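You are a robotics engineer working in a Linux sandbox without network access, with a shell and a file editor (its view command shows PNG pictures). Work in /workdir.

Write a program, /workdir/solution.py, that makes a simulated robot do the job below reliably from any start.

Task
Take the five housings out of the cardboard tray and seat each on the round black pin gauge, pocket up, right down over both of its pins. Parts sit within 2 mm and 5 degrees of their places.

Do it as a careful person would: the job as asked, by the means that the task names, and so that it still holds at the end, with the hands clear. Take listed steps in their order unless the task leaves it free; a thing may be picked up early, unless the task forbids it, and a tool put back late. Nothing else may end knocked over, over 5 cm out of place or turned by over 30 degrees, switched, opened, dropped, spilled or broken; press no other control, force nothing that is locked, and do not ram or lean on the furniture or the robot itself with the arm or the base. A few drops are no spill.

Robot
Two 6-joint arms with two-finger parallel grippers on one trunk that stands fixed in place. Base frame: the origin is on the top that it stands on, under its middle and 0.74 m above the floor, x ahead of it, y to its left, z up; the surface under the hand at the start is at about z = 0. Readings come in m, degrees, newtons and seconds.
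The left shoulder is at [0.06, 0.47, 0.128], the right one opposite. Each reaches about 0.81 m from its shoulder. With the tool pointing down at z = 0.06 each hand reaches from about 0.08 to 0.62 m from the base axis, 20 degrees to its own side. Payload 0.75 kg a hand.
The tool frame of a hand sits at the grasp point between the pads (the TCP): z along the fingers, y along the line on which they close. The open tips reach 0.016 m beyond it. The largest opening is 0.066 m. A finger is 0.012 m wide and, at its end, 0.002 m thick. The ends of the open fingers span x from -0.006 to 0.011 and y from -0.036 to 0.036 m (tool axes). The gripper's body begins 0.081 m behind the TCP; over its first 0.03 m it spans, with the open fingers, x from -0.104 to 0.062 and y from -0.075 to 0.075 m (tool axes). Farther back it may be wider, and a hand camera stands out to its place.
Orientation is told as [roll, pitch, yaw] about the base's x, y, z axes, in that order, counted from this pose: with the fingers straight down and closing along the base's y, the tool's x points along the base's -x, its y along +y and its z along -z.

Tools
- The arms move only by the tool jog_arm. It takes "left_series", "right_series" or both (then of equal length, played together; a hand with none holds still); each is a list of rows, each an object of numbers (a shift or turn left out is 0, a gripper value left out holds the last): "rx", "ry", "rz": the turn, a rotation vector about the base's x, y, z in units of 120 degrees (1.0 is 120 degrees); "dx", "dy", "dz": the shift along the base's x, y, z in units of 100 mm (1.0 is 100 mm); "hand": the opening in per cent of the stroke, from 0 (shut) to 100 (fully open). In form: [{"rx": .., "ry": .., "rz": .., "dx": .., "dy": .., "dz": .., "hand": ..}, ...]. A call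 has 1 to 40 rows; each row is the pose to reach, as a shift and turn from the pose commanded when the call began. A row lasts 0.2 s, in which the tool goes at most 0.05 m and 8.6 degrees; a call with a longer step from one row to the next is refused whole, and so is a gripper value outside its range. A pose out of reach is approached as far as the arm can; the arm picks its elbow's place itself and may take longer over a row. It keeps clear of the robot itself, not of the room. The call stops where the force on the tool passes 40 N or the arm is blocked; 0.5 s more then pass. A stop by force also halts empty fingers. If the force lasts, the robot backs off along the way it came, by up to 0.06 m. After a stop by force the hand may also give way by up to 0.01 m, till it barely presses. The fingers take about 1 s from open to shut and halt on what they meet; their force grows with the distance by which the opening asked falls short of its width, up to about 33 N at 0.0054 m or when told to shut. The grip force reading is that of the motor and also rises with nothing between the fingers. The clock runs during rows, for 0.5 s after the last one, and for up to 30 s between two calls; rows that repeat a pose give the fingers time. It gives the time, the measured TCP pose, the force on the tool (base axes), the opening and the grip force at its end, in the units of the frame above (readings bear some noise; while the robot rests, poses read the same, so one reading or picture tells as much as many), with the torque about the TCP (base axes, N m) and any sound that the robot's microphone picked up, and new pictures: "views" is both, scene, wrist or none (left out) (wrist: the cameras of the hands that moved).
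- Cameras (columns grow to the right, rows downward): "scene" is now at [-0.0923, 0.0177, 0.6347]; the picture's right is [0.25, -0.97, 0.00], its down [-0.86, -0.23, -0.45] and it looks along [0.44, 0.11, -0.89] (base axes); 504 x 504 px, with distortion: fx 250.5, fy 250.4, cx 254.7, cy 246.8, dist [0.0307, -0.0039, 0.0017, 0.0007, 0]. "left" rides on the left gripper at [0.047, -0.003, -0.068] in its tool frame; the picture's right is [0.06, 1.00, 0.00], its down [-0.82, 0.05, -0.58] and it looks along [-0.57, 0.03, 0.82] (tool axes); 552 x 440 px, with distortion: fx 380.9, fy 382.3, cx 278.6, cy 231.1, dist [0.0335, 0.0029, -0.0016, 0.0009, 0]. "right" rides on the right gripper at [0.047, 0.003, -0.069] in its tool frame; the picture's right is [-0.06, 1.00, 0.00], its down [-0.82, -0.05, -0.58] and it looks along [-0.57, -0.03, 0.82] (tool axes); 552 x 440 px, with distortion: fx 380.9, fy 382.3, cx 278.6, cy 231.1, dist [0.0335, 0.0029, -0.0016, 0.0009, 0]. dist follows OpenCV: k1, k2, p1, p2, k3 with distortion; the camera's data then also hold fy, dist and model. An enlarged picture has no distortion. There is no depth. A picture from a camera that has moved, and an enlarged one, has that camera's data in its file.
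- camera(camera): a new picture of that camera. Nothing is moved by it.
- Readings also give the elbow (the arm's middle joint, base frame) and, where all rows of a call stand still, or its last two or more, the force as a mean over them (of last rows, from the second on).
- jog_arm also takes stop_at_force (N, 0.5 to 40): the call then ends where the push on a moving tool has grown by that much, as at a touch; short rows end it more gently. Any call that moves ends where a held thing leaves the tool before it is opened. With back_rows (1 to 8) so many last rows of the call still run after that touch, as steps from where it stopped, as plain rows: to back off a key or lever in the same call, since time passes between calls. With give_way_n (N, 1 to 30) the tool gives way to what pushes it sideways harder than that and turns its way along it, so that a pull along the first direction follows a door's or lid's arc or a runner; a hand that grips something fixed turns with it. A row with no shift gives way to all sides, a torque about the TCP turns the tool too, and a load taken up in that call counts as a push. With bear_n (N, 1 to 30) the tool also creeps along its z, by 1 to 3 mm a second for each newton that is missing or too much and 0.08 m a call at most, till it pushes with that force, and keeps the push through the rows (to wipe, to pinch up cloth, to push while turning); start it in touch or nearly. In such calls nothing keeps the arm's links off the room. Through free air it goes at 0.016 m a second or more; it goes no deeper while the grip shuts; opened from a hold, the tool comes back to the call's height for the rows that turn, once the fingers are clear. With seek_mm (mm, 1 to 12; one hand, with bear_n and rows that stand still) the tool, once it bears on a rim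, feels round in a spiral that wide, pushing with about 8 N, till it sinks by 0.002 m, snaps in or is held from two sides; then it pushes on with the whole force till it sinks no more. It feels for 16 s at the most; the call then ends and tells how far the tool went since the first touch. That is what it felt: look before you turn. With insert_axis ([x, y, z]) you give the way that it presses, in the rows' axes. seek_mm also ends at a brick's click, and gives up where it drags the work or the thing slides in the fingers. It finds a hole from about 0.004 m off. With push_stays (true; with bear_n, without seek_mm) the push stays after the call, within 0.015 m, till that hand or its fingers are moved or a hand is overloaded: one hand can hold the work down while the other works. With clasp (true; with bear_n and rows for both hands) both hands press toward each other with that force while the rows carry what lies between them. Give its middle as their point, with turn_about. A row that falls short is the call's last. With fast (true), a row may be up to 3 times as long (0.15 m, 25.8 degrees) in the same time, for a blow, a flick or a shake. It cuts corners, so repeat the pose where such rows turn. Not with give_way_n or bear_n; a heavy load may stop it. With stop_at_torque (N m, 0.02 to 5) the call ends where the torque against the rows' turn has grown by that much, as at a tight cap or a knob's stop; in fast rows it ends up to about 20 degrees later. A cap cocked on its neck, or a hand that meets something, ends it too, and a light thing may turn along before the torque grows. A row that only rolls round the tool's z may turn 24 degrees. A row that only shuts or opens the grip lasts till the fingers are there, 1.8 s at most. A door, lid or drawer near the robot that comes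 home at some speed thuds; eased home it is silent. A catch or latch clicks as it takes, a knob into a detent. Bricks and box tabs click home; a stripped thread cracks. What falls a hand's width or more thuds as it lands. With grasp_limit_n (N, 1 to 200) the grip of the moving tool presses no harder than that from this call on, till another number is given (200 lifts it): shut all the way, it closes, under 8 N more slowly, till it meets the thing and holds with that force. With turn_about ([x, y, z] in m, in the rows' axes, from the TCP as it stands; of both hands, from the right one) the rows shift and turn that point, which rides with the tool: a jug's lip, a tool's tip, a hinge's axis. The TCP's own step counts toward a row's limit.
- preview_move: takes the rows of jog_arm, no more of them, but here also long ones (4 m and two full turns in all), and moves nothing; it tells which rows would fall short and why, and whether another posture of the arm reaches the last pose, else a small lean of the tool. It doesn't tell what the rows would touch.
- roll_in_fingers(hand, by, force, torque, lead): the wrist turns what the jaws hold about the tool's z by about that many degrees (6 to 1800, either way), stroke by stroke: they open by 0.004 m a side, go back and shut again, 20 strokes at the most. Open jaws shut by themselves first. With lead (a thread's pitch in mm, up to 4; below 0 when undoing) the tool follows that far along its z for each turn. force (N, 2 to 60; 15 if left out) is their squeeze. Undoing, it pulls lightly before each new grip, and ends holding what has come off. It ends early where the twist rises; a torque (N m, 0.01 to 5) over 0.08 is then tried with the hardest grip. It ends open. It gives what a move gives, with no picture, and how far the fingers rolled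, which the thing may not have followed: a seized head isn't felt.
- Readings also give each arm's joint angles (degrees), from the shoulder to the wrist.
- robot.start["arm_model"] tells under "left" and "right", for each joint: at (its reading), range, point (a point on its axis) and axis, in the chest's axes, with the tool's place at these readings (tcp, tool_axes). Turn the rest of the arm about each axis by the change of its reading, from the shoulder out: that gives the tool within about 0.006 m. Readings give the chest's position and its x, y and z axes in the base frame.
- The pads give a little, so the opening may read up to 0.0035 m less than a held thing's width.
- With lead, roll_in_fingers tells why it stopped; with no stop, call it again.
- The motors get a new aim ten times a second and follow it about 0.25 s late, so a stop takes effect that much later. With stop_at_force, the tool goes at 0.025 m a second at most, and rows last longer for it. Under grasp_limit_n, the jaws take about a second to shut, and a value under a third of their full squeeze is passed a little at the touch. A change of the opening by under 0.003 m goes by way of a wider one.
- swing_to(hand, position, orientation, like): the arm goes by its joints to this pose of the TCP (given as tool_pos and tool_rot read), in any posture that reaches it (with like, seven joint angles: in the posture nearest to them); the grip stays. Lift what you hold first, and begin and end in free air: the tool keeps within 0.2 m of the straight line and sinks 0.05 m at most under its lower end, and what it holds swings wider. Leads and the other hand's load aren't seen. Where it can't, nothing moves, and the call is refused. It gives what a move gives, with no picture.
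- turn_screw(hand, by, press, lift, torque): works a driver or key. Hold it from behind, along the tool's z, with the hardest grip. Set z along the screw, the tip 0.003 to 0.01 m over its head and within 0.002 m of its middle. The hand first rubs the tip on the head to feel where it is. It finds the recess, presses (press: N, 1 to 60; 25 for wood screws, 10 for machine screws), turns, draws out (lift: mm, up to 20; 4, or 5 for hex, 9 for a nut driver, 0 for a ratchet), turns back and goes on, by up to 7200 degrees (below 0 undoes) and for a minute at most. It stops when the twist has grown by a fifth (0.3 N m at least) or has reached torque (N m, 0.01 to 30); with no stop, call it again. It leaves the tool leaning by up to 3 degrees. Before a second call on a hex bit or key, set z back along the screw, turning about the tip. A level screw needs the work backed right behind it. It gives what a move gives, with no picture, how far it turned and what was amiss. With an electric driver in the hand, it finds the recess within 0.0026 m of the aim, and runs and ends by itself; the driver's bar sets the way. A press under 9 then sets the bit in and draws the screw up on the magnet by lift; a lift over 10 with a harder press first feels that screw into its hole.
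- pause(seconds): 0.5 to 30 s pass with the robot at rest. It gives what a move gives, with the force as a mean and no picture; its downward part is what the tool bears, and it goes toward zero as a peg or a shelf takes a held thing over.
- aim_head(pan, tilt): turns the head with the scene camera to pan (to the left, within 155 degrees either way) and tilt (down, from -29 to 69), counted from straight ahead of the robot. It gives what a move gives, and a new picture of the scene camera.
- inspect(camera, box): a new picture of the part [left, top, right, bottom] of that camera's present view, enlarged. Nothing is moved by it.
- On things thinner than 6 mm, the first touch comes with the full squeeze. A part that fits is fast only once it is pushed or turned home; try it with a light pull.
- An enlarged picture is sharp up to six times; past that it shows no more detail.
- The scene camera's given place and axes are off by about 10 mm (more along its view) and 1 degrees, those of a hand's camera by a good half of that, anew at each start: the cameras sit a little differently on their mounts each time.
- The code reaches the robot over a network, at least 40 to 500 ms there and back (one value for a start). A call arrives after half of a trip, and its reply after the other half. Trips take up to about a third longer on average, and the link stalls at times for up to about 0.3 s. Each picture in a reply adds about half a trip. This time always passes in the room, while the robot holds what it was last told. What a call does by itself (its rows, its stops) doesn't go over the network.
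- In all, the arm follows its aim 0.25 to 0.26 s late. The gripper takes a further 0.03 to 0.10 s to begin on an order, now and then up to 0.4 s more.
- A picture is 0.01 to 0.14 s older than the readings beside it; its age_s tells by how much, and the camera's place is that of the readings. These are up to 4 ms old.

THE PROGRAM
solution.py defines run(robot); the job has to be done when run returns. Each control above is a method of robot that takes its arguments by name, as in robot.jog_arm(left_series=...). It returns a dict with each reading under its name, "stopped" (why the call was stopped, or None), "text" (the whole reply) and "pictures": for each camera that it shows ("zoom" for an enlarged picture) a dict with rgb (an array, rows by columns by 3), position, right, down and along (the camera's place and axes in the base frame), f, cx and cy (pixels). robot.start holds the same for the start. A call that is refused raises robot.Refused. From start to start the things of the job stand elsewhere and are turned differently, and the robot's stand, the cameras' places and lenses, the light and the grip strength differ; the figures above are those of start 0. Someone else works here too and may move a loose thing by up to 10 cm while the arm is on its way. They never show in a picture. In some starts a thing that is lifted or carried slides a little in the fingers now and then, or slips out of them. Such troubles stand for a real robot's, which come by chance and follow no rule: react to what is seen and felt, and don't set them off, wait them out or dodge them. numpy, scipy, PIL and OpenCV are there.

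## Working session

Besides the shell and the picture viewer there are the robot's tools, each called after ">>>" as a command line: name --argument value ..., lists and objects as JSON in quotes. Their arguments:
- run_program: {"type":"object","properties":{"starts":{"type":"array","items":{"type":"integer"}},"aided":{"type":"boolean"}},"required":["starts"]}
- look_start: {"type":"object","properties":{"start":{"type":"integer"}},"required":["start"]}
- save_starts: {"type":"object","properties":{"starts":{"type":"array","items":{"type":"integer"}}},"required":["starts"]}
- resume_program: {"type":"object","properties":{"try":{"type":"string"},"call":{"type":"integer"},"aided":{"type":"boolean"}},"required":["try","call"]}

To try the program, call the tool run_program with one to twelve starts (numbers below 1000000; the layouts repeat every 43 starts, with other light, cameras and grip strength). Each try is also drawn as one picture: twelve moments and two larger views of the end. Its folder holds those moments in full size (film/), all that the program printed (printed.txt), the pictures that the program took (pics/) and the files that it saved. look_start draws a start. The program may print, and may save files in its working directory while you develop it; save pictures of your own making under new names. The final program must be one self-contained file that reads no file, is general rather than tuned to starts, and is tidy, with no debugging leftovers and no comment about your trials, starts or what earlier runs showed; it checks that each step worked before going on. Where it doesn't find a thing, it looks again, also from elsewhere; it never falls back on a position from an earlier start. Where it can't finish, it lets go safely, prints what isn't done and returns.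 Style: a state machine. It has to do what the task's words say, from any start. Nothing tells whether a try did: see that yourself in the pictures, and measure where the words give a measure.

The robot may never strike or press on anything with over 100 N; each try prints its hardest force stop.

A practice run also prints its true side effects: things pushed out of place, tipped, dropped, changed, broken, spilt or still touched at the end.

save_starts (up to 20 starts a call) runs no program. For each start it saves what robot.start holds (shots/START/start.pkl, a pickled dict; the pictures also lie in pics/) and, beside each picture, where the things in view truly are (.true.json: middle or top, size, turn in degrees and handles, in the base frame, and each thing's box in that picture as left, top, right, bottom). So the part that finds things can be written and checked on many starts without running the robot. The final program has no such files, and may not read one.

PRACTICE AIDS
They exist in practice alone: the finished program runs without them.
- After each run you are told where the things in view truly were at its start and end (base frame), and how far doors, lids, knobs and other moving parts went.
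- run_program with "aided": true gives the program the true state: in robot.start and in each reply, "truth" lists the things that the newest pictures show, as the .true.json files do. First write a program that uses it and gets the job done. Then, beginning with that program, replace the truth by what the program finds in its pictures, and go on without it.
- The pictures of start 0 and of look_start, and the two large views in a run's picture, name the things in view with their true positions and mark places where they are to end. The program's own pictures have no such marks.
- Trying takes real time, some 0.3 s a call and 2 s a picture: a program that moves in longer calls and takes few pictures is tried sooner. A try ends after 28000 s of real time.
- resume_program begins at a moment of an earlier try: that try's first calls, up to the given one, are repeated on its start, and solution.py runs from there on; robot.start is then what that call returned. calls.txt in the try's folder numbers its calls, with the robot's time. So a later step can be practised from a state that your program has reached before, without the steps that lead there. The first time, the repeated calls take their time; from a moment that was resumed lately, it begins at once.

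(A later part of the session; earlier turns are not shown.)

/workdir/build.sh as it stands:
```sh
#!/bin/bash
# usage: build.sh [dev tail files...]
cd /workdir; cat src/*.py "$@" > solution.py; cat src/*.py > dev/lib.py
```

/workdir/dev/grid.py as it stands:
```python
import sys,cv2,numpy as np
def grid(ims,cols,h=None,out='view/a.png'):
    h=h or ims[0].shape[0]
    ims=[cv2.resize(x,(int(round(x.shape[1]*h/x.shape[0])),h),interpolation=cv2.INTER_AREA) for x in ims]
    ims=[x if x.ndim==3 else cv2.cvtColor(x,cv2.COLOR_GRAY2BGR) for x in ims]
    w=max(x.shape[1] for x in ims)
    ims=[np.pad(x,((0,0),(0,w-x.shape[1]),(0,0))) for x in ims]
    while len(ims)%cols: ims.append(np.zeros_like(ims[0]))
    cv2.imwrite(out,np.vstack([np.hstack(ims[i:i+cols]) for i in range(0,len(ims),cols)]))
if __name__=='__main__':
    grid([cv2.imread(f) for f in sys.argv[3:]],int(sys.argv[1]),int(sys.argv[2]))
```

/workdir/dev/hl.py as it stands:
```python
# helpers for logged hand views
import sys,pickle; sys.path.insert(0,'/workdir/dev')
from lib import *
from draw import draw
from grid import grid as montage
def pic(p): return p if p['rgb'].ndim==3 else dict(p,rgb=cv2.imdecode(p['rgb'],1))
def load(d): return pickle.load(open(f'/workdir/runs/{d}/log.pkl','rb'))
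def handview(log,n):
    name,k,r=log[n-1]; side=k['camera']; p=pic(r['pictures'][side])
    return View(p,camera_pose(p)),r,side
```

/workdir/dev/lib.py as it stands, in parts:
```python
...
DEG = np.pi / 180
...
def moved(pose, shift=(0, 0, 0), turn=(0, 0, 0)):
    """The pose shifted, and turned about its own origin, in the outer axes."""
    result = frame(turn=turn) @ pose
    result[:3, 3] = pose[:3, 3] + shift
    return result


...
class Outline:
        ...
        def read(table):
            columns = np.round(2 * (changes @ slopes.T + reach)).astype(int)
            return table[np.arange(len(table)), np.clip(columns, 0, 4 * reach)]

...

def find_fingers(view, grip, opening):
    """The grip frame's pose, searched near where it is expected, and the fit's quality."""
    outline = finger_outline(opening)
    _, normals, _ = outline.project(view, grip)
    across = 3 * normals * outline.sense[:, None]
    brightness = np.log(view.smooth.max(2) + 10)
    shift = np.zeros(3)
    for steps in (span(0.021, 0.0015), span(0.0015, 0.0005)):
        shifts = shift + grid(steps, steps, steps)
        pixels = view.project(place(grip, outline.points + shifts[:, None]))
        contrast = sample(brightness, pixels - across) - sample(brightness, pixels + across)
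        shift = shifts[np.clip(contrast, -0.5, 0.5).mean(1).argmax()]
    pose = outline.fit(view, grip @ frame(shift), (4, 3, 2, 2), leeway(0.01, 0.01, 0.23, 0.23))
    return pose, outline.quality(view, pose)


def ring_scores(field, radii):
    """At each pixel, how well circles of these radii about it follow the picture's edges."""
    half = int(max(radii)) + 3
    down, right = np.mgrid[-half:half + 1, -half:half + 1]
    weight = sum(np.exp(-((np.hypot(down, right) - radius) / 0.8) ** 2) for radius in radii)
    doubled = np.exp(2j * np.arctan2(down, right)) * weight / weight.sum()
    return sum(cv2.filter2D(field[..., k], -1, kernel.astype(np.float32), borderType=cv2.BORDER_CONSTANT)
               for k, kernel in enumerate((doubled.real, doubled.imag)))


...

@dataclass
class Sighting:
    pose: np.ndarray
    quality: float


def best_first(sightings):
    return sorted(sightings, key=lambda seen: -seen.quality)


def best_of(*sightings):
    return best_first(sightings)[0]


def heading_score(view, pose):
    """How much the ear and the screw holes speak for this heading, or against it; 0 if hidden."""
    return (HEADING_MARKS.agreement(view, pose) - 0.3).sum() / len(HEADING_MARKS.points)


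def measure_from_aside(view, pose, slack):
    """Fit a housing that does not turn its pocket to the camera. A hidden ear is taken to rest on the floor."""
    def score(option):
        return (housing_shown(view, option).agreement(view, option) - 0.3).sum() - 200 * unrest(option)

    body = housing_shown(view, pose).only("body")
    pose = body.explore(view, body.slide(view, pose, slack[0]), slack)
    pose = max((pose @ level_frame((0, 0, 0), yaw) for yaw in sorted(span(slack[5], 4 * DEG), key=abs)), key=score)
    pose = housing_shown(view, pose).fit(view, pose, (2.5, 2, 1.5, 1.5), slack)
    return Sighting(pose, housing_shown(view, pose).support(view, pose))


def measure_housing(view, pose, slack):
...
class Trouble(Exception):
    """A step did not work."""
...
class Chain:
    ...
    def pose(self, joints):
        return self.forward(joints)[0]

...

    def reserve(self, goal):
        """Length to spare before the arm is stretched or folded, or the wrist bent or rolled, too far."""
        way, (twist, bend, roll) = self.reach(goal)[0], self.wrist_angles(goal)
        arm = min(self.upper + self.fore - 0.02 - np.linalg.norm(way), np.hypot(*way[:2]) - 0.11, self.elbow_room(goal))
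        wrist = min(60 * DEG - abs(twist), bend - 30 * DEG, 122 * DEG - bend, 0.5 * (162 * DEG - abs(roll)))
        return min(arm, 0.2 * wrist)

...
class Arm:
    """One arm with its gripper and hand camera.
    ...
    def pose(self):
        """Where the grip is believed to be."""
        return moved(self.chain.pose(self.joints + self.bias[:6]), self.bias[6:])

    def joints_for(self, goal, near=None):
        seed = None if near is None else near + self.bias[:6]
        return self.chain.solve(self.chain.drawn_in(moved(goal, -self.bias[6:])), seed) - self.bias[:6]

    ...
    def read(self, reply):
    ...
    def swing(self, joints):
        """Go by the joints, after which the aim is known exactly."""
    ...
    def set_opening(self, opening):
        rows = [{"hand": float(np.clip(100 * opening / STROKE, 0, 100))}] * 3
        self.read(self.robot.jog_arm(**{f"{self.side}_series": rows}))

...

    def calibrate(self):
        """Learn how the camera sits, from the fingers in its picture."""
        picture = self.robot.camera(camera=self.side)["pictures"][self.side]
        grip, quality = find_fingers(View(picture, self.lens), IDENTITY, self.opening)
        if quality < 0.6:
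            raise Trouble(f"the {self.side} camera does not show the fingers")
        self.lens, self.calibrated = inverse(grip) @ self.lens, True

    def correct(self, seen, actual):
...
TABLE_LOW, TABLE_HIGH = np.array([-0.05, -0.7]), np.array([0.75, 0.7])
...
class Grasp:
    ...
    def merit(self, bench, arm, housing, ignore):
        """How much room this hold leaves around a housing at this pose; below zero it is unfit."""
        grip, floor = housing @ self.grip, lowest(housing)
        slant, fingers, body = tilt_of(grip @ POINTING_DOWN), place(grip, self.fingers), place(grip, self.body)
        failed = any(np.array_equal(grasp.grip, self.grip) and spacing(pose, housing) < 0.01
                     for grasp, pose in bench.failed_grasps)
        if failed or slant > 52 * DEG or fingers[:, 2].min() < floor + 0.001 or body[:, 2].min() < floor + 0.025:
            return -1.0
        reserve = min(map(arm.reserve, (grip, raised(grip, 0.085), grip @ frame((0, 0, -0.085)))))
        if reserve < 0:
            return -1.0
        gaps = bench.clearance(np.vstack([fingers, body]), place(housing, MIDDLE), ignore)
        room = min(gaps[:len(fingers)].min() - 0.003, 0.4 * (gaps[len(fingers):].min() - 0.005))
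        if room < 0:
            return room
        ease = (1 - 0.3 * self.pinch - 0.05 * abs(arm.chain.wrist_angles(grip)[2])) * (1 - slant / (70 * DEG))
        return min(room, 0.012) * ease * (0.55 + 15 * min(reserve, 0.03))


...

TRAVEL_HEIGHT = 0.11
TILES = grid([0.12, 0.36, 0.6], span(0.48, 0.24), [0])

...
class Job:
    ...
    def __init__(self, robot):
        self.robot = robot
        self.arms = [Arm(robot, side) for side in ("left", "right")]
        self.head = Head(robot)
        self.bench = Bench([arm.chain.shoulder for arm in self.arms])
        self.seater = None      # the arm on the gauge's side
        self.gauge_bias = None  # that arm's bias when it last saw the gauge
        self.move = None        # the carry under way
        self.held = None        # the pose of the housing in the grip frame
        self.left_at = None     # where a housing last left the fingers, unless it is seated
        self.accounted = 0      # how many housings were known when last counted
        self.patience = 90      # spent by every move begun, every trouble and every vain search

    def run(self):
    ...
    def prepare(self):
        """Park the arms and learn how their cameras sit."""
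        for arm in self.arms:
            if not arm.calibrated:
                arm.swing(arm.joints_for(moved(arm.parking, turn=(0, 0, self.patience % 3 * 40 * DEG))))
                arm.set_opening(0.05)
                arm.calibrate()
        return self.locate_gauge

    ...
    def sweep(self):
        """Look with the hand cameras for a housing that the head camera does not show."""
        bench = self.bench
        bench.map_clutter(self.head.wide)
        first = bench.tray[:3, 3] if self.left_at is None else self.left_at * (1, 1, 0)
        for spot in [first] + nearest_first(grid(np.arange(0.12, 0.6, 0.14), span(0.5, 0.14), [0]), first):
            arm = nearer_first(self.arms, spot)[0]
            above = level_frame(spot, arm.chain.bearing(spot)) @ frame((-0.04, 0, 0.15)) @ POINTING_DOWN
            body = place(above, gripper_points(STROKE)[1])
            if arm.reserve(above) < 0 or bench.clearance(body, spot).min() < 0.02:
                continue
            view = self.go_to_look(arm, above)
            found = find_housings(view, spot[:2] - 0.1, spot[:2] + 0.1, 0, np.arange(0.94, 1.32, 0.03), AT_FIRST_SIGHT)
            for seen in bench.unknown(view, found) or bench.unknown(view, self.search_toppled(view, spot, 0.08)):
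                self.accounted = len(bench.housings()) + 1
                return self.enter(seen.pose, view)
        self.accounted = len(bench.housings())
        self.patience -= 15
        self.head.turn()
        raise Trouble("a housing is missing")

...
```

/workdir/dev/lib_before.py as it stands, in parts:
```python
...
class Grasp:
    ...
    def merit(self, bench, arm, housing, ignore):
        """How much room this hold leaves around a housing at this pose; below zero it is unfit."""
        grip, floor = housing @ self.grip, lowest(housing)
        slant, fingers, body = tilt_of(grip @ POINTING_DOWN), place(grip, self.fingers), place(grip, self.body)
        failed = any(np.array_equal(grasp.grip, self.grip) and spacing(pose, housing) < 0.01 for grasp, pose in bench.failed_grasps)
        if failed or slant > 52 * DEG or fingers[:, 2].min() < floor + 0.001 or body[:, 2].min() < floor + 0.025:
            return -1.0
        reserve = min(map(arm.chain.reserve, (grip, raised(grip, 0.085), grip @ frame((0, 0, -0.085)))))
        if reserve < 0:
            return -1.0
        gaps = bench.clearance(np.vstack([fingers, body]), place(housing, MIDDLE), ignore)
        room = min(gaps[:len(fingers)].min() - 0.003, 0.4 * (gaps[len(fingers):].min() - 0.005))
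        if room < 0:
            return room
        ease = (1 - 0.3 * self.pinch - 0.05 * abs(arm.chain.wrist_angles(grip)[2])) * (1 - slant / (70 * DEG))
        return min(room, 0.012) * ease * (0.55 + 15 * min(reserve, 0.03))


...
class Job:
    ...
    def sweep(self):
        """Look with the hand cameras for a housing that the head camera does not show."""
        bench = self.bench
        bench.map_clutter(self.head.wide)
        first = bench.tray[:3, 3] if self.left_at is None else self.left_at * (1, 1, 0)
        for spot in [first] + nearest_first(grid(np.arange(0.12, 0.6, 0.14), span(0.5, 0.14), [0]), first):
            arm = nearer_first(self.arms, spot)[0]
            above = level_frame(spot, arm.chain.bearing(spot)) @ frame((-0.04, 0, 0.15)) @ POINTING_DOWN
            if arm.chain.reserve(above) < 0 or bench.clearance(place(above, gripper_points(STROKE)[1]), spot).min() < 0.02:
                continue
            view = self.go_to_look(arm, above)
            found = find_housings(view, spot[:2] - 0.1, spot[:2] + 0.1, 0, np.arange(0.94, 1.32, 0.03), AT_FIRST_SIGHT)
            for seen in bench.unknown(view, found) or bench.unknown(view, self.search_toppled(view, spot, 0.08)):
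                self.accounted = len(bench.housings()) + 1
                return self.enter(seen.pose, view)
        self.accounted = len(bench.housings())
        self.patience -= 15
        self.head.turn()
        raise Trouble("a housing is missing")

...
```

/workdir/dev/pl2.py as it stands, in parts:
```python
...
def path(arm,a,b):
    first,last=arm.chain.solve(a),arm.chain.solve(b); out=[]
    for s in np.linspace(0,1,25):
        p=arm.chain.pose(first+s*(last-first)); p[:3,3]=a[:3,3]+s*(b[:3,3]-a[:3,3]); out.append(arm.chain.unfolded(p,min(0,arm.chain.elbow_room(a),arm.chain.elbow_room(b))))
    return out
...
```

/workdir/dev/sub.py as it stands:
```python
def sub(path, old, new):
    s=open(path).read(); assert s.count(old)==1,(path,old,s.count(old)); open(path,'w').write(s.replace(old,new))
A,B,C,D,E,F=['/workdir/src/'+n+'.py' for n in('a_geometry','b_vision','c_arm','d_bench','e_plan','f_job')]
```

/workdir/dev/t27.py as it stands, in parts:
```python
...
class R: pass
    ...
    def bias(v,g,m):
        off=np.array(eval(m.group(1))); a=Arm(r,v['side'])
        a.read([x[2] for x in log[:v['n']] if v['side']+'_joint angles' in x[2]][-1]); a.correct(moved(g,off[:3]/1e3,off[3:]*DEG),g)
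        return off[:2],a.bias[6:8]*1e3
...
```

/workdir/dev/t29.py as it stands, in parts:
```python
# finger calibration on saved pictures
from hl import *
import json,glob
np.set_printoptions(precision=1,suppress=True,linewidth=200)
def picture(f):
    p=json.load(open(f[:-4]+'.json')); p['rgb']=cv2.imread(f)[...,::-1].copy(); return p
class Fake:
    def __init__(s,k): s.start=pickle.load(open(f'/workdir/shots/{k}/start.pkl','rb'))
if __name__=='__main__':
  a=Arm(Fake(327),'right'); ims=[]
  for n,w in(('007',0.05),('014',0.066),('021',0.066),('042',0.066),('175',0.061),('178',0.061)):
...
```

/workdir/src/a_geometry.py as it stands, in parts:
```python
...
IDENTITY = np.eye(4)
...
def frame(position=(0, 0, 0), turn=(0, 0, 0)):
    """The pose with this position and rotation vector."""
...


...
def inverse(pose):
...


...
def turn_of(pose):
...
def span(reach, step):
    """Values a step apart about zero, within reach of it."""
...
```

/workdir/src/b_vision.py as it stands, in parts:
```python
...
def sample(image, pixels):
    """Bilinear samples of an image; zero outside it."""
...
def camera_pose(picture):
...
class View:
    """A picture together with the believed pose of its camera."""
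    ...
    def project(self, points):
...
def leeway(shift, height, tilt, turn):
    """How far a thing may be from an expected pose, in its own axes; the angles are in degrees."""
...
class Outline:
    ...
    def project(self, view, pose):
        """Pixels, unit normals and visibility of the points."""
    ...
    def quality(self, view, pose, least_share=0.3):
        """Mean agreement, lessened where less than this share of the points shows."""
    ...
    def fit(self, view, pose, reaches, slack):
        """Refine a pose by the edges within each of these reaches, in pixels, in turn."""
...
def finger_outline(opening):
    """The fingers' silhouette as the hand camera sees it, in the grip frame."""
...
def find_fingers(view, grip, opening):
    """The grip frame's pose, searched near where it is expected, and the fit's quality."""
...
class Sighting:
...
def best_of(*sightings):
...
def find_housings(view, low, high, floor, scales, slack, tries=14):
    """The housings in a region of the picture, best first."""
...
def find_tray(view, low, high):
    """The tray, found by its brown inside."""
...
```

View /workdir/view/a.png

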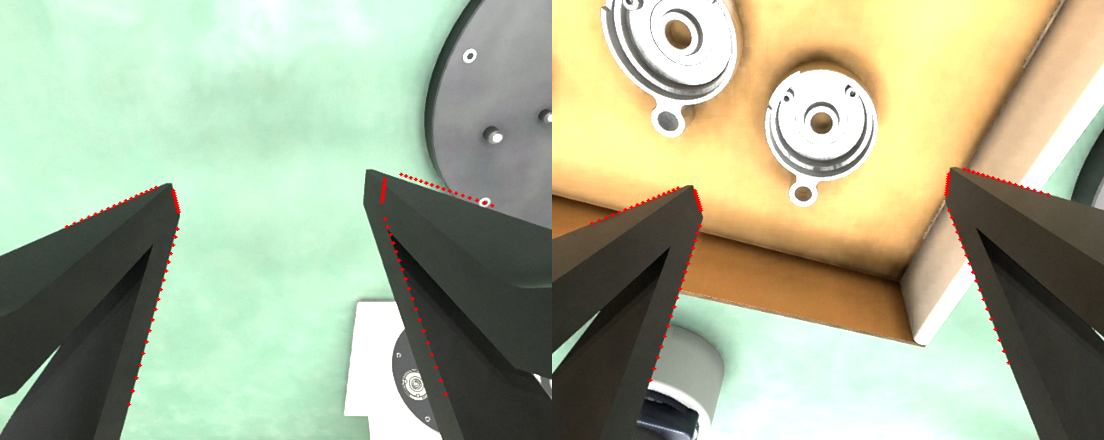

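```bash
cd /workdir; cp -r src src_old8; cd dev && cat > t30.py <<'E'
# gather calibration pictures
from t29 import *
S=[]
for d in sorted(glob.glob('/workdir/runs/0[123][0-9]_*')):
    try: st,log=pickle.load(open(d+'/log.pkl','rb'))
    except Exception: continue
    if len(log)<6 or log[0][0]!='swing_to': continue
    k=int(d.split('start')[1])
    if any(s[0]==k for s in S): continue
    r=Fake(0); r.start=st
    for n in(2,5):
        if log[n][0]!='camera': continue
        side=log[n][1]['camera']; S.append((k,side,'cal',pic(log[n][2]['pictures'][side]),Arm(r,side).lens,log[n-1][2][side+'_gripper_width']))
L={s:Arm(Fake(0),s).lens for s in('left','right')}
for d in sorted(glob.glob('/workdir/runs/03[234]_*')):
    for side in L:
        f=sorted(glob.glob(f'{d}/pics/*_{side}.png'))[1]; S.append((int(d.split('start')[1]),side,'cal',picture(f),L[side],0.05))
for k in range(43):
    r=Fake(k)
    for side in L: S.append((k,side,'start',r.start['pictures'][side],Arm(r,side).lens,r.start[side+'_gripper_width']))
S=[(*s[:3],dict(s[3],rgb=cv2.imencode('.png',s[3]['rgb'])[1]),*s[4:]) for s in S]
pickle.dump(S,open('/tmp/cal.pkl','wb')); print(len(S))
E
python3 t30.py; cat > t31.py <<'E'
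from t29 import *
from multiprocessing import Pool
import time
S=pickle.load(open('/tmp/cal.pkl','rb'))
def new(view,opening,tries=6):
    outline = finger_outline(opening)
    across = outline.project(view, IDENTITY)[1] * outline.sense[:, None]
    brightness = np.log(view.smooth.max(2) + 10)
    def ranked(centre, steps, width):
        shifts = centre + grid(steps, steps, steps)
        pixels = view.project(outline.points + shifts[:, None])
        contrast = sample(brightness, pixels - width * across) - sample(brightness, pixels + width * across)
        return shifts[np.argsort(-np.clip(contrast, -0.5, 0.5).mean(1))]
    shifts = [ranked(rough, span(0.003, 0.0005), 3)[0] for rough in ranked(0, span(0.021, 0.0015), 7)[:tries]]
    fits = [outline.fit(view, frame(shift), (4, 3, 2, 2), leeway(0.01, 0.01, 0.23, 0.23)) for shift in shifts]
    return [Sighting(pose, outline.quality(view, pose)) for pose in fits]
def one(s):
    k,side,kind,p,lens,w=s; p=pic(p); rng=np.random.default_rng(k); out=[]
    ref=best_of(*new(View(p,lens),w))
    for j in range(2):
        e=frame(rng.uniform(-0.0015,0.0015,3)*j); v=View(p,e@lens)
        g,q=find_fingers(v,IDENTITY,w); n=new(v,w)
        err=lambda g: np.linalg.norm((inverse(e)@g)[:3,3]-ref.pose[:3,3])*1e3
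        out+=[q,err(g),best_of(*n).quality,err(best_of(*n).pose),sum(err(x.pose)>1 for x in n),max([x.quality for x in n if err(x.pose)>1],default=0)]
    return (k,side=='left',kind=='cal',w*1e3,*out)
if __name__=='__main__':
    A=np.array(Pool(2).map(one,S,4)); np.save('/tmp/cal.npy',A); np.set_printoptions(precision=2)
    print('old wrong',(A[:,[4,10]]>1).sum(0),'new inconsistent',(A[:,12]>1).sum(),'candidates wrong',A[:,[7,13]].sum(0))
    print(A[(A[:,[4,10,12]]>1).any(1)])
    print('lowest new q'); print(A[np.argsort(A[:,5])[:12]])
    print('best wrong candidates',np.sort(A[:,[8,14]].ravel())[-8:])
E
time OMP_NUM_THREADS=1 python3 t31.py
```

```text
194
old wrong [0 0] new inconsistent 0 candidates wrong [0.   1.41]
[]
lowest new q
[[ 0.    1.    1.   50.    0.97  0.    0.97  0.    0.    0.    0.97  0.    0.97  0.    0.    0.  ]
 [ 1.    0.    1.   50.2   0.94  0.    0.94  0.    0.    0.    0.94  0.01  0.94  0.    0.    0.  ]
 [34.    0.    1.   50.    0.98  0.    0.98  0.    0.    0.    0.98  0.    0.98  0.    0.    0.  ]
 [31.    1.    1.   50.2   0.98  0.    0.98  0.    0.    0.    0.98  0.    0.98  0.    0.    0.  ]
 [ 9.    1.    1.   50.3   0.99  0.    0.99  0.    0.    0.    0.99  0.01  0.99  0.    0.    0.  ]
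 [30.    0.    1.   49.8   0.99  0.    0.99  0.    0.    0.    0.99  0.01  0.99  0.02  0.    0.  ]
 [29.    1.    1.   50.    0.98  0.    0.98  0.    0.    0.    0.98  0.    0.98  0.    0.    0.  ]
 [29.    0.    1.   49.9   0.99  0.    0.99  0.    0.    0.    0.99  0.01  0.99  0.01  0.    0.  ]
 [35.    1.    1.   49.9   0.99  0.    0.99  0.    0.    0.    0.99  0.    0.99  0.    0.    0.  ]
 [39.    1.    1.   50.2   0.95  0.    0.95  0.    0.    0.    0.95  0.01  0.95  0.01  0.    0.  ]
 [37.    0.    1.   50.1   0.99  0.    0.99  0.    0.    0.    0.99  0.    0.99  0.    0.    0.  ]
 [37.    1.    1.   50.    0.96  0.    0.96  0.    0.    0.    0.96  0.    0.96  0.    0.    0.  ]]
best wrong candidates [0. 0. 0. 0. 0. 0. 1. 1.]
real	2m59.208s
user	4m41.355s
sys	0m57.337s
```

```bash
cd /workdir/dev && python3 - <<'E'
import numpy as np
np.set_printoptions(precision=2,suppress=True,linewidth=200)
A=np.load('/tmp/cal.npy')
print('old wrong',(A[:,[5,11]]>1).sum(0),'new inconsistent',(A[:,13]>0.5).sum(),'candidates wrong',A[:,[8,14]].sum(0))
print(A[(A[:,[5,11,13]]>0.5).any(1)|(A[:,[8,14]]>0).any(1)])
print('lowest new q'); print(A[np.argsort(A[:,6])[:10]][:,:8])
E
```

```text
old wrong [0 0] new inconsistent 0 candidates wrong [1. 1.]
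[[302.     0.     1.    50.     0.94   0.     0.94   0.     1.     0.64   0.94   0.01   0.94   0.01   0.     0.  ]
 [ 15.     0.     0.    66.2    0.92   0.     0.92   0.     0.     0.     0.92   0.01   0.92   0.01   1.     0.72]]
lowest new q
[[ 15.     0.     0.    66.2    0.92   0.     0.92   0.  ]
 [ 37.     0.     0.    66.     0.92   0.     0.92   0.  ]
 [  7.     0.     0.    65.9    0.93   0.     0.93   0.  ]
 [ 41.     0.     0.    66.     0.93   0.     0.93   0.  ]
 [ 25.     0.     0.    66.1    0.93   0.     0.93   0.  ]
 [302.     0.     1.    50.     0.94   0.     0.94   0.  ]
 [  1.     0.     1.    50.2    0.94   0.     0.94   0.  ]
 [ 42.     0.     0.    66.1    0.94   0.     0.94   0.  ]
 [ 33.     0.     0.    65.8    0.94   0.     0.94   0.  ]
 [  6.     1.     0.    66.2    0.95   0.     0.95   0.  ]]
```

```bash
cd /workdir && cp dev/lib.py dev/lib_before.py && python3 - <<'E'
import sys,re; sys.path.insert(0,'dev')
from sub import *
s=open(B).read(); a=s.index('def find_fingers'); b=s.index('def ring_scores')
s=s[:a]+'''@dataclass
class Sighting:
    pose: np.ndarray
    quality: float


def best_first(sightings):
    return sorted(sightings, key=lambda seen: -seen.quality)


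def best_of(*sightings):
    return best_first(sightings)[0]


def find_fingers(view, opening):
    """The grip frame, searched about the origin by the fingers' darkness."""
    def ranked(centre, steps, width):
        shifts = centre + grid(steps, steps, steps)
        pixels = view.project(outline.points + shifts[:, None])
        contrast = sample(brightness, pixels - width * across) - sample(brightness, pixels + width * across)
        return shifts[np.argsort(-np.clip(contrast, -0.5, 0.5).mean(1))]

    outline = finger_outline(opening)
    across = outline.project(view, IDENTITY)[1] * outline.sense[:, None]
    brightness = np.log(view.smooth.max(2) + 10)
    options = [frame(ranked(rough, span(0.003, 0.0005), 3)[0]) for rough in ranked(0, span(0.021, 0.0015), 7)[:6]]
    fits = [outline.fit(view, option, (4, 3, 2, 2), leeway(0.01, 0.01, 0.23, 0.23)) for option in options]
    return best_of(*(Sighting(pose, outline.quality(view, pose)) for pose in fits))


'''+s[b:].replace('''@dataclass
class Sighting:
    pose: np.ndarray
    quality: float


def best_first(sightings):
    return sorted(sightings, key=lambda seen: -seen.quality)


def best_of(*sightings):
    return best_first(sightings)[0]


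''','')
open(B,'w').write(s)
sub(C,'''        grip, quality = find_fingers(View(picture, self.lens), IDENTITY, self.opening)
        if quality < 0.6:
            raise Trouble(f"the {self.side} camera does not show the fingers")
        self.lens, self.calibrated = inverse(grip) @ self.lens, True
''','''        seen = find_fingers(View(picture, self.lens), self.opening)
        if seen.quality < least_quality:
            raise Trouble(f"the {self.side} camera does not show the fingers clearly")
        self.lens, self.calibrated = inverse(seen.pose) @ self.lens, True
''')
sub(C,'def calibrate(self):','def calibrate(self, least_quality):')
sub(F,'''        """Park the arms and learn how their cameras sit."""
        for arm in self.arms:
            if not arm.calibrated:
                arm.swing(arm.joints_for(moved(arm.parking, turn=(0, 0, self.patience % 3 * 40 * DEG))))
                arm.set_opening(0.05)
                arm.calibrate()
''','''        """Park the arms and learn how their cameras sit; after a trouble, against another background."""
        troubles = PATIENCE - self.patience
        for arm in self.arms:
            if not arm.calibrated:
                arm.swing(arm.joints_for(moved(arm.parking, turn=(0, 0, troubles % 3 * 40 * DEG))))
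                arm.set_opening(0.05)
                arm.calibrate(max(0.86 - 0.01 * troubles, 0.7))
''')
sub(F,'''        self.patience = 90      # spent by every move begun, every trouble and every vain search
''','''        self.patience = PATIENCE
''')
sub(F,'''TRAVEL_HEIGHT = 0.11
''','''PATIENCE = 90   # spent by every move begun, every trouble and every vain search
TRAVEL_HEIGHT = 0.11
''')
sub(C,'''
    def reserve(self, goal):
        return self.chain.reserve(moved(goal, -self.bias[6:]))
''','')
sub(E,'map(arm.reserve, (','map(arm.chain.reserve, (')
sub(F,'if arm.reserve(above) < 0','if arm.chain.reserve(above) < 0')
E
./build.sh dev/tail_dev.py; awk 'length>120' src/*.py; cd dev; cat > t32.py <<'E'
from t29 import *
import lib_before as old, time
a=Arm(Fake(327),'right'); p=picture('/workdir/runs/034_start327/pics/007_right.png'); rng=np.random.default_rng(0); R=[]
for j in range(30):
    e=frame(rng.uniform(-0.003,0.003,3)*(j>0)); v=View(p,e@a.lens); t=time.time()
    s=find_fingers(v,0.05); t=time.time()-t; g,q=old.find_fingers(v,IDENTITY,0.05)
    R.append((q,s.quality,*((inverse(e)@s.pose)[:3,3]*1e3),t))
R=np.array(R); np.set_printoptions(precision=2); print('old bad',(R[:,0]<0.85).sum(),'new',R[:,1:].min(0),R[:,1:].max(0))
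E
python3 t32.py; cd ..; python3 - <<'E'
L=[l.split() for l in open('runs/034_start332/calls.txt')]
s=''.join({'jog_arm':'j','camera':'C','inspect':'i','swing_to':'S','aim_head':'h'}[l[3]] for l in L)
for k in range(0,400,80): print(k+1,s[k:k+80])
E
ls runs/034_start332/pics/*.png | sed 's/.*\///; s/.png//' | sed -n 1,90p | tr '\n' ' '
```

```text
old bad 1 new [ 0.98 -6.46 -2.6   3.65  0.28] [ 0.98 -6.46 -2.59  3.66  0.71]
1 SjCSjChCijjCjCiiiiiijjjCjijjCjjCjjCiiiijCjjCjjjCjCjCjCjCjjCjjjjCjCjCjCjjjCjjCiii
81 ijjCjjCjjCjCjjjjCjCjCjjjjjjjCiiiijjCjjCjjCjCjCjCjCjCjjjjCjCjCjCjjjCjjCiiiijjCjij
161 CjjCjCjjjjCjjjjjCiiiijjCjijCjjCjCjCjjCjCjCjjjjjjjCiiiijjCjjCjjCjCjjjjCjCjCjCjjjC
241 jCjCjCjjjCjjCiiijjCjjCjCjCjCjCjCjjjjjjjCiiiijjCjjCjjCjCjCjCjCjCjjjCjCjCjCjjjCjjC
321 iiijjCjjCjCjjCjjCjCjCjjjjjjjCiijjCjjCjCjCjCjCjCjCjjjjCjCjCjCjjjCjjCi
000_left 000_right 000_scene 003_left 007_right 008_scene 009_scene 010_zoom 014_right 017_scene 018_zoom 019_zoom 020_zoom 021_zoom 022_zoom 024_zoom 029_left 032_zoom 036_left 040_left 044_scene 045_zoom 046_zoom 047_zoom 048_zoom 051_right 055_right 060_right 063_right 065_right 068_right 070_right 074_right 080_right 083_right 085_right 088_right 092_right 096_scene 097_zoom 098_zoom 099_zoom 100_zoom 104_left 107_left 111_left 113_left 119_left 121_left 124_left 133_scene 134_zoom 135_zoom 136_zoom 137_zoom 140_right 144_right 147_right 150_right 152_right 154_right 156_right 159_right 164_right 166_right 169_right 171_right 175_right 179_scene 180_zoom 181_zoom 182_zoom 183_zoom 186_left 189_zoom 191_left 194_left 197_left 202_left 209_scene 210_zoom 211_zoom 212_zoom 213_zoom 216_left 219_zoom 221_left 224_left 226_left 229_left 
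```

```bash
cd /workdir && P=runs/034_start332/pics; python3 dev/grid.py 4 270 $(for n in 191 194 197 202 221 224 226 229; do echo $P/${n}_left.png; done); cd dev; python3 - <<'E'
from t29 import *
a=Arm(Fake(332),'left'); P='/workdir/runs/034_start332/pics/'
s=find_fingers(View(picture(P+'003_left.png'),a.lens),0.05); lens=inverse(s.pose)@a.lens; print(s.quality)
for n in '194 197 202 224 226 229'.split():
    p=picture(P+n+'_left.png'); grip=camera_pose(p)@inverse(a.lens); v=View(p,grip@lens)
    f=find_housings(v,grip[:2,3]-0.05,grip[:2,3]+0.05,0.003,np.arange(0.8,1.3,0.03),leeway(0.004,0.005,5,180))
    print(n,grip[:3,3]*1e3,[(round(x.quality,2),(inverse(x.pose)@grip)[:3,3]*1e3) for x in f[:1]])
E
```

```text
0.9813590507644393
194 [121.8  36.   69.6] [(np.float64(0.89), array([-24.8,  16.1,  66. ]))]
197 [109.   38.2  33.2] [(np.float64(0.74), array([-24.1,   6.1,  28.5]))]
202 [101.3  37.6  15.3] [(np.float64(0.65), array([-23.6,  -0. ,  10.6]))]
224 [115.1  36.4  67.6] [(np.float64(0.9), array([-25. ,  11.3,  64.5]))]
226 [103.4  36.3  32.2] [(np.float64(0.74), array([-23.3,   2.1,  28.2]))]
229 [96.5 37.  11.5] [(np.float64(0.62), array([-23.2,  -4.6,   7.2]))]
```

View /workdir/view/a.png

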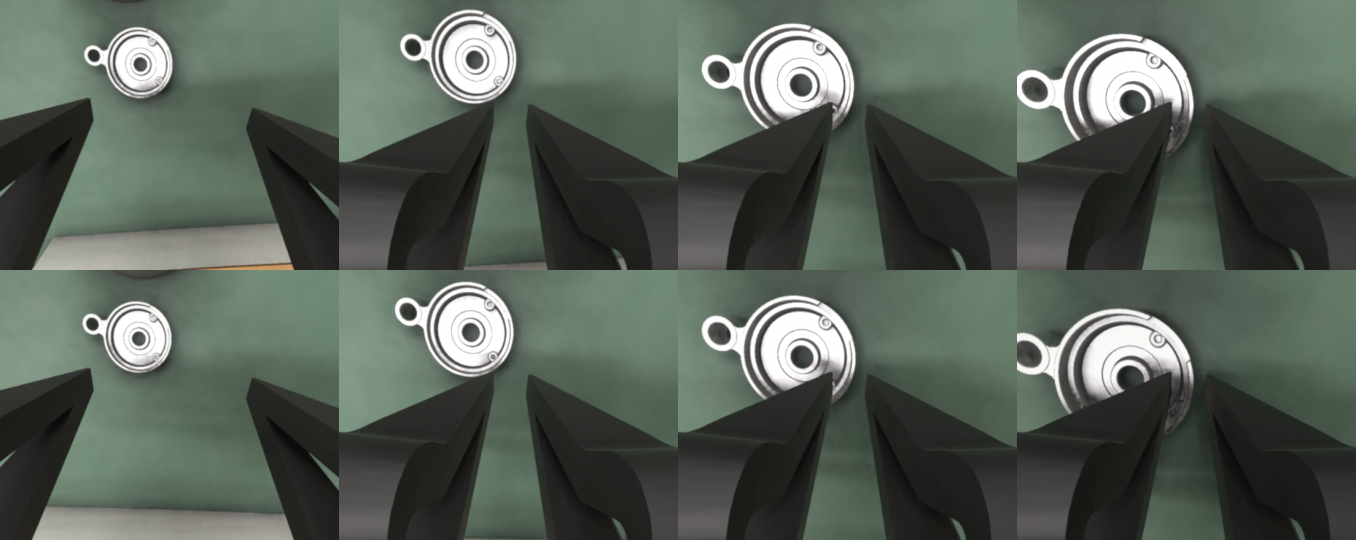

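>>> save_starts --starts '[1000,1001,1002,1003,1004,1005,1006,1007,1008,1009,1010,1011,1012,1013,1014,1015,1016,1017,1018,1019]'

```text
shots/1000: start.pkl, pics/000_scene.true.json, pics/000_right.true.json, pics/000_left.true.json
shots/1001: start.pkl, pics/000_scene.true.json, pics/000_right.true.json, pics/000_left.true.json
shots/1002: start.pkl, pics/000_scene.true.json, pics/000_right.true.json, pics/000_left.true.json
shots/1003: start.pkl, pics/000_scene.true.json, pics/000_right.true.json, pics/000_left.true.json
shots/1004: start.pkl, pics/000_scene.true.json, pics/000_right.true.json, pics/000_left.true.json
shots/1005: start.pkl, pics/000_scene.true.json, pics/000_right.true.json, pics/000_left.true.json
shots/1006: start.pkl, pics/000_scene.true.json, pics/000_right.true.json, pics/000_left.true.json
shots/1007: start.pkl, pics/000_scene.true.json, pics/000_right.true.json, pics/000_left.true.json
shots/1008: start.pkl, pics/000_scene.true.json, pics/000_right.true.json, pics/000_left.true.json
shots/1009: start.pkl, pics/000_scene.true.json, pics/000_right.true.json, pics/000_left.true.json
shots/1010: start.pkl, pics/000_scene.true.json, pics/000_right.true.json, pics/000_left.true.json
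shots/1011: start.pkl, pics/000_scene.true.json, pics/000_right.true.json, pics/000_left.true.json
shots/1012: start.pkl, pics/000_scene.true.json, pics/000_right.true.json, pics/000_left.true.json
shots/1013: start.pkl, pics/000_scene.true.json, pics/000_right.true.json, pics/000_left.true.json
shots/1014: start.pkl, pics/000_scene.true.json, pics/000_right.true.json, pics/000_left.true.json
shots/1015: start.pkl, pics/000_scene.true.json, pics/000_right.true.json, pics/000_left.true.json
shots/1016: start.pkl, pics/000_scene.true.json, pics/000_right.true.json, pics/000_left.true.json
shots/1017: start.pkl, pics/000_scene.true.json, pics/000_right.true.json, pics/000_left.true.json
shots/1018: start.pkl, pics/000_scene.true.json, pics/000_right.true.json, pics/000_left.true.json
shots/1019: start.pkl, pics/000_scene.true.json, pics/000_right.true.json, pics/000_left.true.json
```

>>> save_starts --starts '[1020,1021,1022,1023,1024,1025,1026,1027,1028,1029,1030,1031,1032,1033,1034,1035,1036,1037,1038,1039]'

```text
shots/1020: start.pkl, pics/000_scene.true.json, pics/000_right.true.json, pics/000_left.true.json
shots/1021: start.pkl, pics/000_scene.true.json, pics/000_right.true.json, pics/000_left.true.json
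shots/1022: start.pkl, pics/000_scene.true.json, pics/000_right.true.json, pics/000_left.true.json
shots/1023: start.pkl, pics/000_scene.true.json, pics/000_right.true.json, pics/000_left.true.json
shots/1024: start.pkl, pics/000_scene.true.json, pics/000_right.true.json, pics/000_left.true.json
shots/1025: start.pkl, pics/000_scene.true.json, pics/000_right.true.json, pics/000_left.true.json
shots/1026: start.pkl, pics/000_scene.true.json, pics/000_right.true.json, pics/000_left.true.json
shots/1027: start.pkl, pics/000_scene.true.json, pics/000_right.true.json, pics/000_left.true.json
shots/1028: start.pkl, pics/000_scene.true.json, pics/000_right.true.json, pics/000_left.true.json
shots/1029: start.pkl, pics/000_scene.true.json, pics/000_right.true.json, pics/000_left.true.json
shots/1030: start.pkl, pics/000_scene.true.json, pics/000_right.true.json, pics/000_left.true.json
shots/1031: start.pkl, pics/000_scene.true.json, pics/000_right.true.json, pics/000_left.true.json
shots/1032: start.pkl, pics/000_scene.true.json, pics/000_right.true.json, pics/000_left.true.json
shots/1033: start.pkl, pics/000_scene.true.json, pics/000_right.true.json, pics/000_left.true.json
shots/1034: start.pkl, pics/000_scene.true.json, pics/000_right.true.json, pics/000_left.true.json
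shots/1035: start.pkl, pics/000_scene.true.json, pics/000_right.true.json, pics/000_left.true.json
shots/1036: start.pkl, pics/000_scene.true.json, pics/000_right.true.json, pics/000_left.true.json
shots/1037: start.pkl, pics/000_scene.true.json, pics/000_right.true.json, pics/000_left.true.json
shots/1038: start.pkl, pics/000_scene.true.json, pics/000_right.true.json, pics/000_left.true.json
shots/1039: start.pkl, pics/000_scene.true.json, pics/000_right.true.json, pics/000_left.true.json
```

>>> save_starts --starts '[1040,1041,1042,1043,1044,1045,1046,1047,1048,1049,1050,1051,1052,1053,1054,1055,1056,1057,1058,1059]'

```text
shots/1040: start.pkl, pics/000_scene.true.json, pics/000_right.true.json, pics/000_left.true.json
shots/1041: start.pkl, pics/000_scene.true.json, pics/000_right.true.json, pics/000_left.true.json
shots/1042: start.pkl, pics/000_scene.true.json, pics/000_right.true.json, pics/000_left.true.json
shots/1043: start.pkl, pics/000_scene.true.json, pics/000_right.true.json, pics/000_left.true.json
shots/1044: start.pkl, pics/000_scene.true.json, pics/000_right.true.json, pics/000_left.true.json
shots/1045: start.pkl, pics/000_scene.true.json, pics/000_right.true.json, pics/000_left.true.json
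shots/1046: start.pkl, pics/000_scene.true.json, pics/000_right.true.json, pics/000_left.true.json
shots/1047: start.pkl, pics/000_scene.true.json, pics/000_right.true.json, pics/000_left.true.json
shots/1048: start.pkl, pics/000_scene.true.json, pics/000_right.true.json, pics/000_left.true.json
shots/1049: start.pkl, pics/000_scene.true.json, pics/000_right.true.json, pics/000_left.true.json
shots/1050: start.pkl, pics/000_scene.true.json, pics/000_right.true.json, pics/000_left.true.json
shots/1051: start.pkl, pics/000_scene.true.json, pics/000_right.true.json, pics/000_left.true.json
shots/1052: start.pkl, pics/000_scene.true.json, pics/000_right.true.json, pics/000_left.true.json
shots/1053: start.pkl, pics/000_scene.true.json, pics/000_right.true.json, pics/000_left.true.json
shots/1054: start.pkl, pics/000_scene.true.json, pics/000_right.true.json, pics/000_left.true.json
shots/1055: start.pkl, pics/000_scene.true.json, pics/000_right.true.json, pics/000_left.true.json
shots/1056: start.pkl, pics/000_scene.true.json, pics/000_right.true.json, pics/000_left.true.json
shots/1057: start.pkl, pics/000_scene.true.json, pics/000_right.true.json, pics/000_left.true.json
shots/1058: start.pkl, pics/000_scene.true.json, pics/000_right.true.json, pics/000_left.true.json
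shots/1059: start.pkl, pics/000_scene.true.json, pics/000_right.true.json, pics/000_left.true.json
```

>>> save_starts --starts '[1060,1061,1062,1063,1064,1065,1066,1067,1068,1069,1070,1071,1072,1073,1074,1075,1076,1077,1078,1079]'

```text
shots/1060: start.pkl, pics/000_scene.true.json, pics/000_right.true.json, pics/000_left.true.json
shots/1061: start.pkl, pics/000_scene.true.json, pics/000_right.true.json, pics/000_left.true.json
shots/1062: start.pkl, pics/000_scene.true.json, pics/000_right.true.json, pics/000_left.true.json
shots/1063: start.pkl, pics/000_scene.true.json, pics/000_right.true.json, pics/000_left.true.json
shots/1064: start.pkl, pics/000_scene.true.json, pics/000_right.true.json, pics/000_left.true.json
shots/1065: start.pkl, pics/000_scene.true.json, pics/000_right.true.json, pics/000_left.true.json
shots/1066: start.pkl, pics/000_scene.true.json, pics/000_right.true.json, pics/000_left.true.json
shots/1067: start.pkl, pics/000_scene.true.json, pics/000_right.true.json, pics/000_left.true.json
shots/1068: start.pkl, pics/000_scene.true.json, pics/000_right.true.json, pics/000_left.true.json
shots/1069: start.pkl, pics/000_scene.true.json, pics/000_right.true.json, pics/000_left.true.json
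shots/1070: start.pkl, pics/000_scene.true.json, pics/000_right.true.json, pics/000_left.true.json
shots/1071: start.pkl, pics/000_scene.true.json, pics/000_right.true.json, pics/000_left.true.json
shots/1072: start.pkl, pics/000_scene.true.json, pics/000_right.true.json, pics/000_left.true.json
shots/1073: start.pkl, pics/000_scene.true.json, pics/000_right.true.json, pics/000_left.true.json
shots/1074: start.pkl, pics/000_scene.true.json, pics/000_right.true.json, pics/000_left.true.json
shots/1075: start.pkl, pics/000_scene.true.json, pics/000_right.true.json, pics/000_left.true.json
shots/1076: start.pkl, pics/000_scene.true.json, pics/000_right.true.json, pics/000_left.true.json
shots/1077: start.pkl, pics/000_scene.true.json, pics/000_right.true.json, pics/000_left.true.json
shots/1078: start.pkl, pics/000_scene.true.json, pics/000_right.true.json, pics/000_left.true.json
shots/1079: start.pkl, pics/000_scene.true.json, pics/000_right.true.json, pics/000_left.true.json
```

```bash
cd /workdir/dev; cat > t33.py <<'E'
# start-up measurements on saved starts
from t29 import *
from multiprocessing import Pool
def one(k):
    r=Fake(k); st=r.start; out=[k]
    for side in('left','right'):
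        a=Arm(r,side); s=find_fingers(View(st['pictures'][side],a.lens),a.opening)
        out+=[s.quality,np.abs(s.pose[:3,3]).max()*1e3,np.linalg.norm(turn_of(s.pose))/DEG,np.median(st['pictures'][side]['rgb'])]
    p=st['pictures']['scene']; v=View(p,camera_pose(p))
    T=json.load(open(f'/workdir/shots/{k}/pics/000_scene.true.json'))['things']; t=[x for x in T if 'tray' in x['name']][0]
    s=find_tray(v,TABLE_LOW,TABLE_HIGH)
    out+=[s.quality,np.linalg.norm(s.pose[:2,3]-t['centre'][:2])*1e3,np.median(p['rgb']),*(100*np.diff(np.log(np.median(p['rgb'],(0,1)))))]
    return out
if __name__=='__main__':
    A=np.array(Pool(2).map(one,range(1000,1080),2)); np.save('/tmp/su.npy',A); np.set_printoptions(precision=2)
    print('k | left q,shift,turn,bright | right same | tray q,err,bright,cast')
    for name,key in(('finger q',A[:,[1,5]].min(1)),('shift',-A[:,[2,6]].max(1)),('dark',A[:,[4,8,11]].min(1)),('bright',-A[:,[4,8,11]].max(1)),('tray q',A[:,9]),('tray err',-A[:,10])):
        print(name); print(A[np.argsort(key)[:4]])
E
time OMP_NUM_THREADS=1 python3 t33.py
```

```text
k | left q,shift,turn,bright | right same | tray q,err,bright,cast
finger q
[[1073.      0.86    8.4     0.29  101.      0.95    4.83    0.48   94.      0.88    2.83  135.     -3.53  -11.42]
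 [1039.      0.9    19.85    0.19   87.      0.93    3.33    0.25  104.      0.95   23.98  134.      1.42  -15.18]
 [1030.      0.94    7.51    0.12   94.      0.91    7.91    0.42   76.      0.94   21.35  106.      8.15  -20.16]
 [1025.      0.97   11.42    0.19   90.      0.92    4.37    0.44   87.      0.92    5.    114.      5.81  -15.68]]
shift
[[1017.      0.99   22.68    0.1   119.      0.96   14.01    0.49  136.      0.95    9.59  146.      5.44   -5.44]
 [1039.      0.9    19.85    0.19   87.      0.93    3.33    0.25  104.      0.95   23.98  134.      1.42  -15.18]
 [1037.      0.98   16.7     0.21  105.      0.97    5.02    0.34   83.      0.93   15.73  132.      2.96   -7.58]
 [1057.      0.98   16.12    0.15   90.      0.98    8.04    0.35  103.      0.95   24.7   133.      3.69   -9.1 ]]
dark
[[1016.      0.97    7.19    0.38   75.      0.98    2.14    0.11   72.      0.9    18.98  111.     -7.23  -20.25]
 [1030.      0.94    7.51    0.12   94.      0.91    7.91    0.42   76.      0.94   21.35  106.      8.15  -20.16]
 [1036.      0.97    2.92    0.47  103.      0.97    4.61    0.65   76.      0.9    19.92  127.      4.62   -7.82]
 [1007.      0.97    1.43    0.43   77.      0.98    2.3     0.42   97.      0.93   12.69  125.     -7.3   -20.07]]
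bright
[[1065.      0.99    4.98    0.49   91.      0.94    4.98    0.4   112.      0.92   13.03  200.     -1.45   -6.03]
 [1021.      0.99    7.35    0.38  107.      0.98    9.16    0.15  102.      0.94    2.82  192.     -4.38  -13.85]
 [1032.      0.99    3.23    0.57  118.      0.99    3.77    0.25  143.      0.93    6.92  171.     -3.39   -8.39]
 [1011.      0.99   12.2     0.19  103.      0.96    4.5     0.19  110.      0.92   14.17  155.     -8.44   -8.53]]
tray q
[[1001.      0.98   11.49    0.35  112.      0.95   10.26    0.68  106.      0.83   14.17  138.      4.32   -5.8 ]
 [1024.      0.94    9.3     0.31  101.      0.99   15.86    0.2   124.      0.86    3.6   147.     -1.28  -13.08]
 [1055.      0.99    7.26    0.58  101.      0.99   10.79    0.43  131.      0.87   15.29  131.     -2.2   -10.95]
 [1069.      0.99    2.11    0.22   88.      0.97    5.26    0.14   82.      0.87   15.81  111.      0.    -17.89]]
tray err
[[1000.      0.99    1.83    0.56  101.      0.96    7.32    0.23   79.      0.94   32.52  131.      0.73  -11.51]
 [1075.      0.98    6.96    0.2   106.      0.98    3.28    0.24  107.      0.93   31.77  143.     -2.61  -15.75]
 [1066.      0.99    9.52    0.48  129.      0.97   11.15    0.45  101.      0.94   26.87  131.     -3.69   -7.82]
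 [1002.      0.99    6.51    0.38  107.      0.95    5.76    0.59  100.      0.91   26.8   128.     -0.74  -12.62]]
real	0m43.666s
user	1m8.142s
sys	0m13.709s
```

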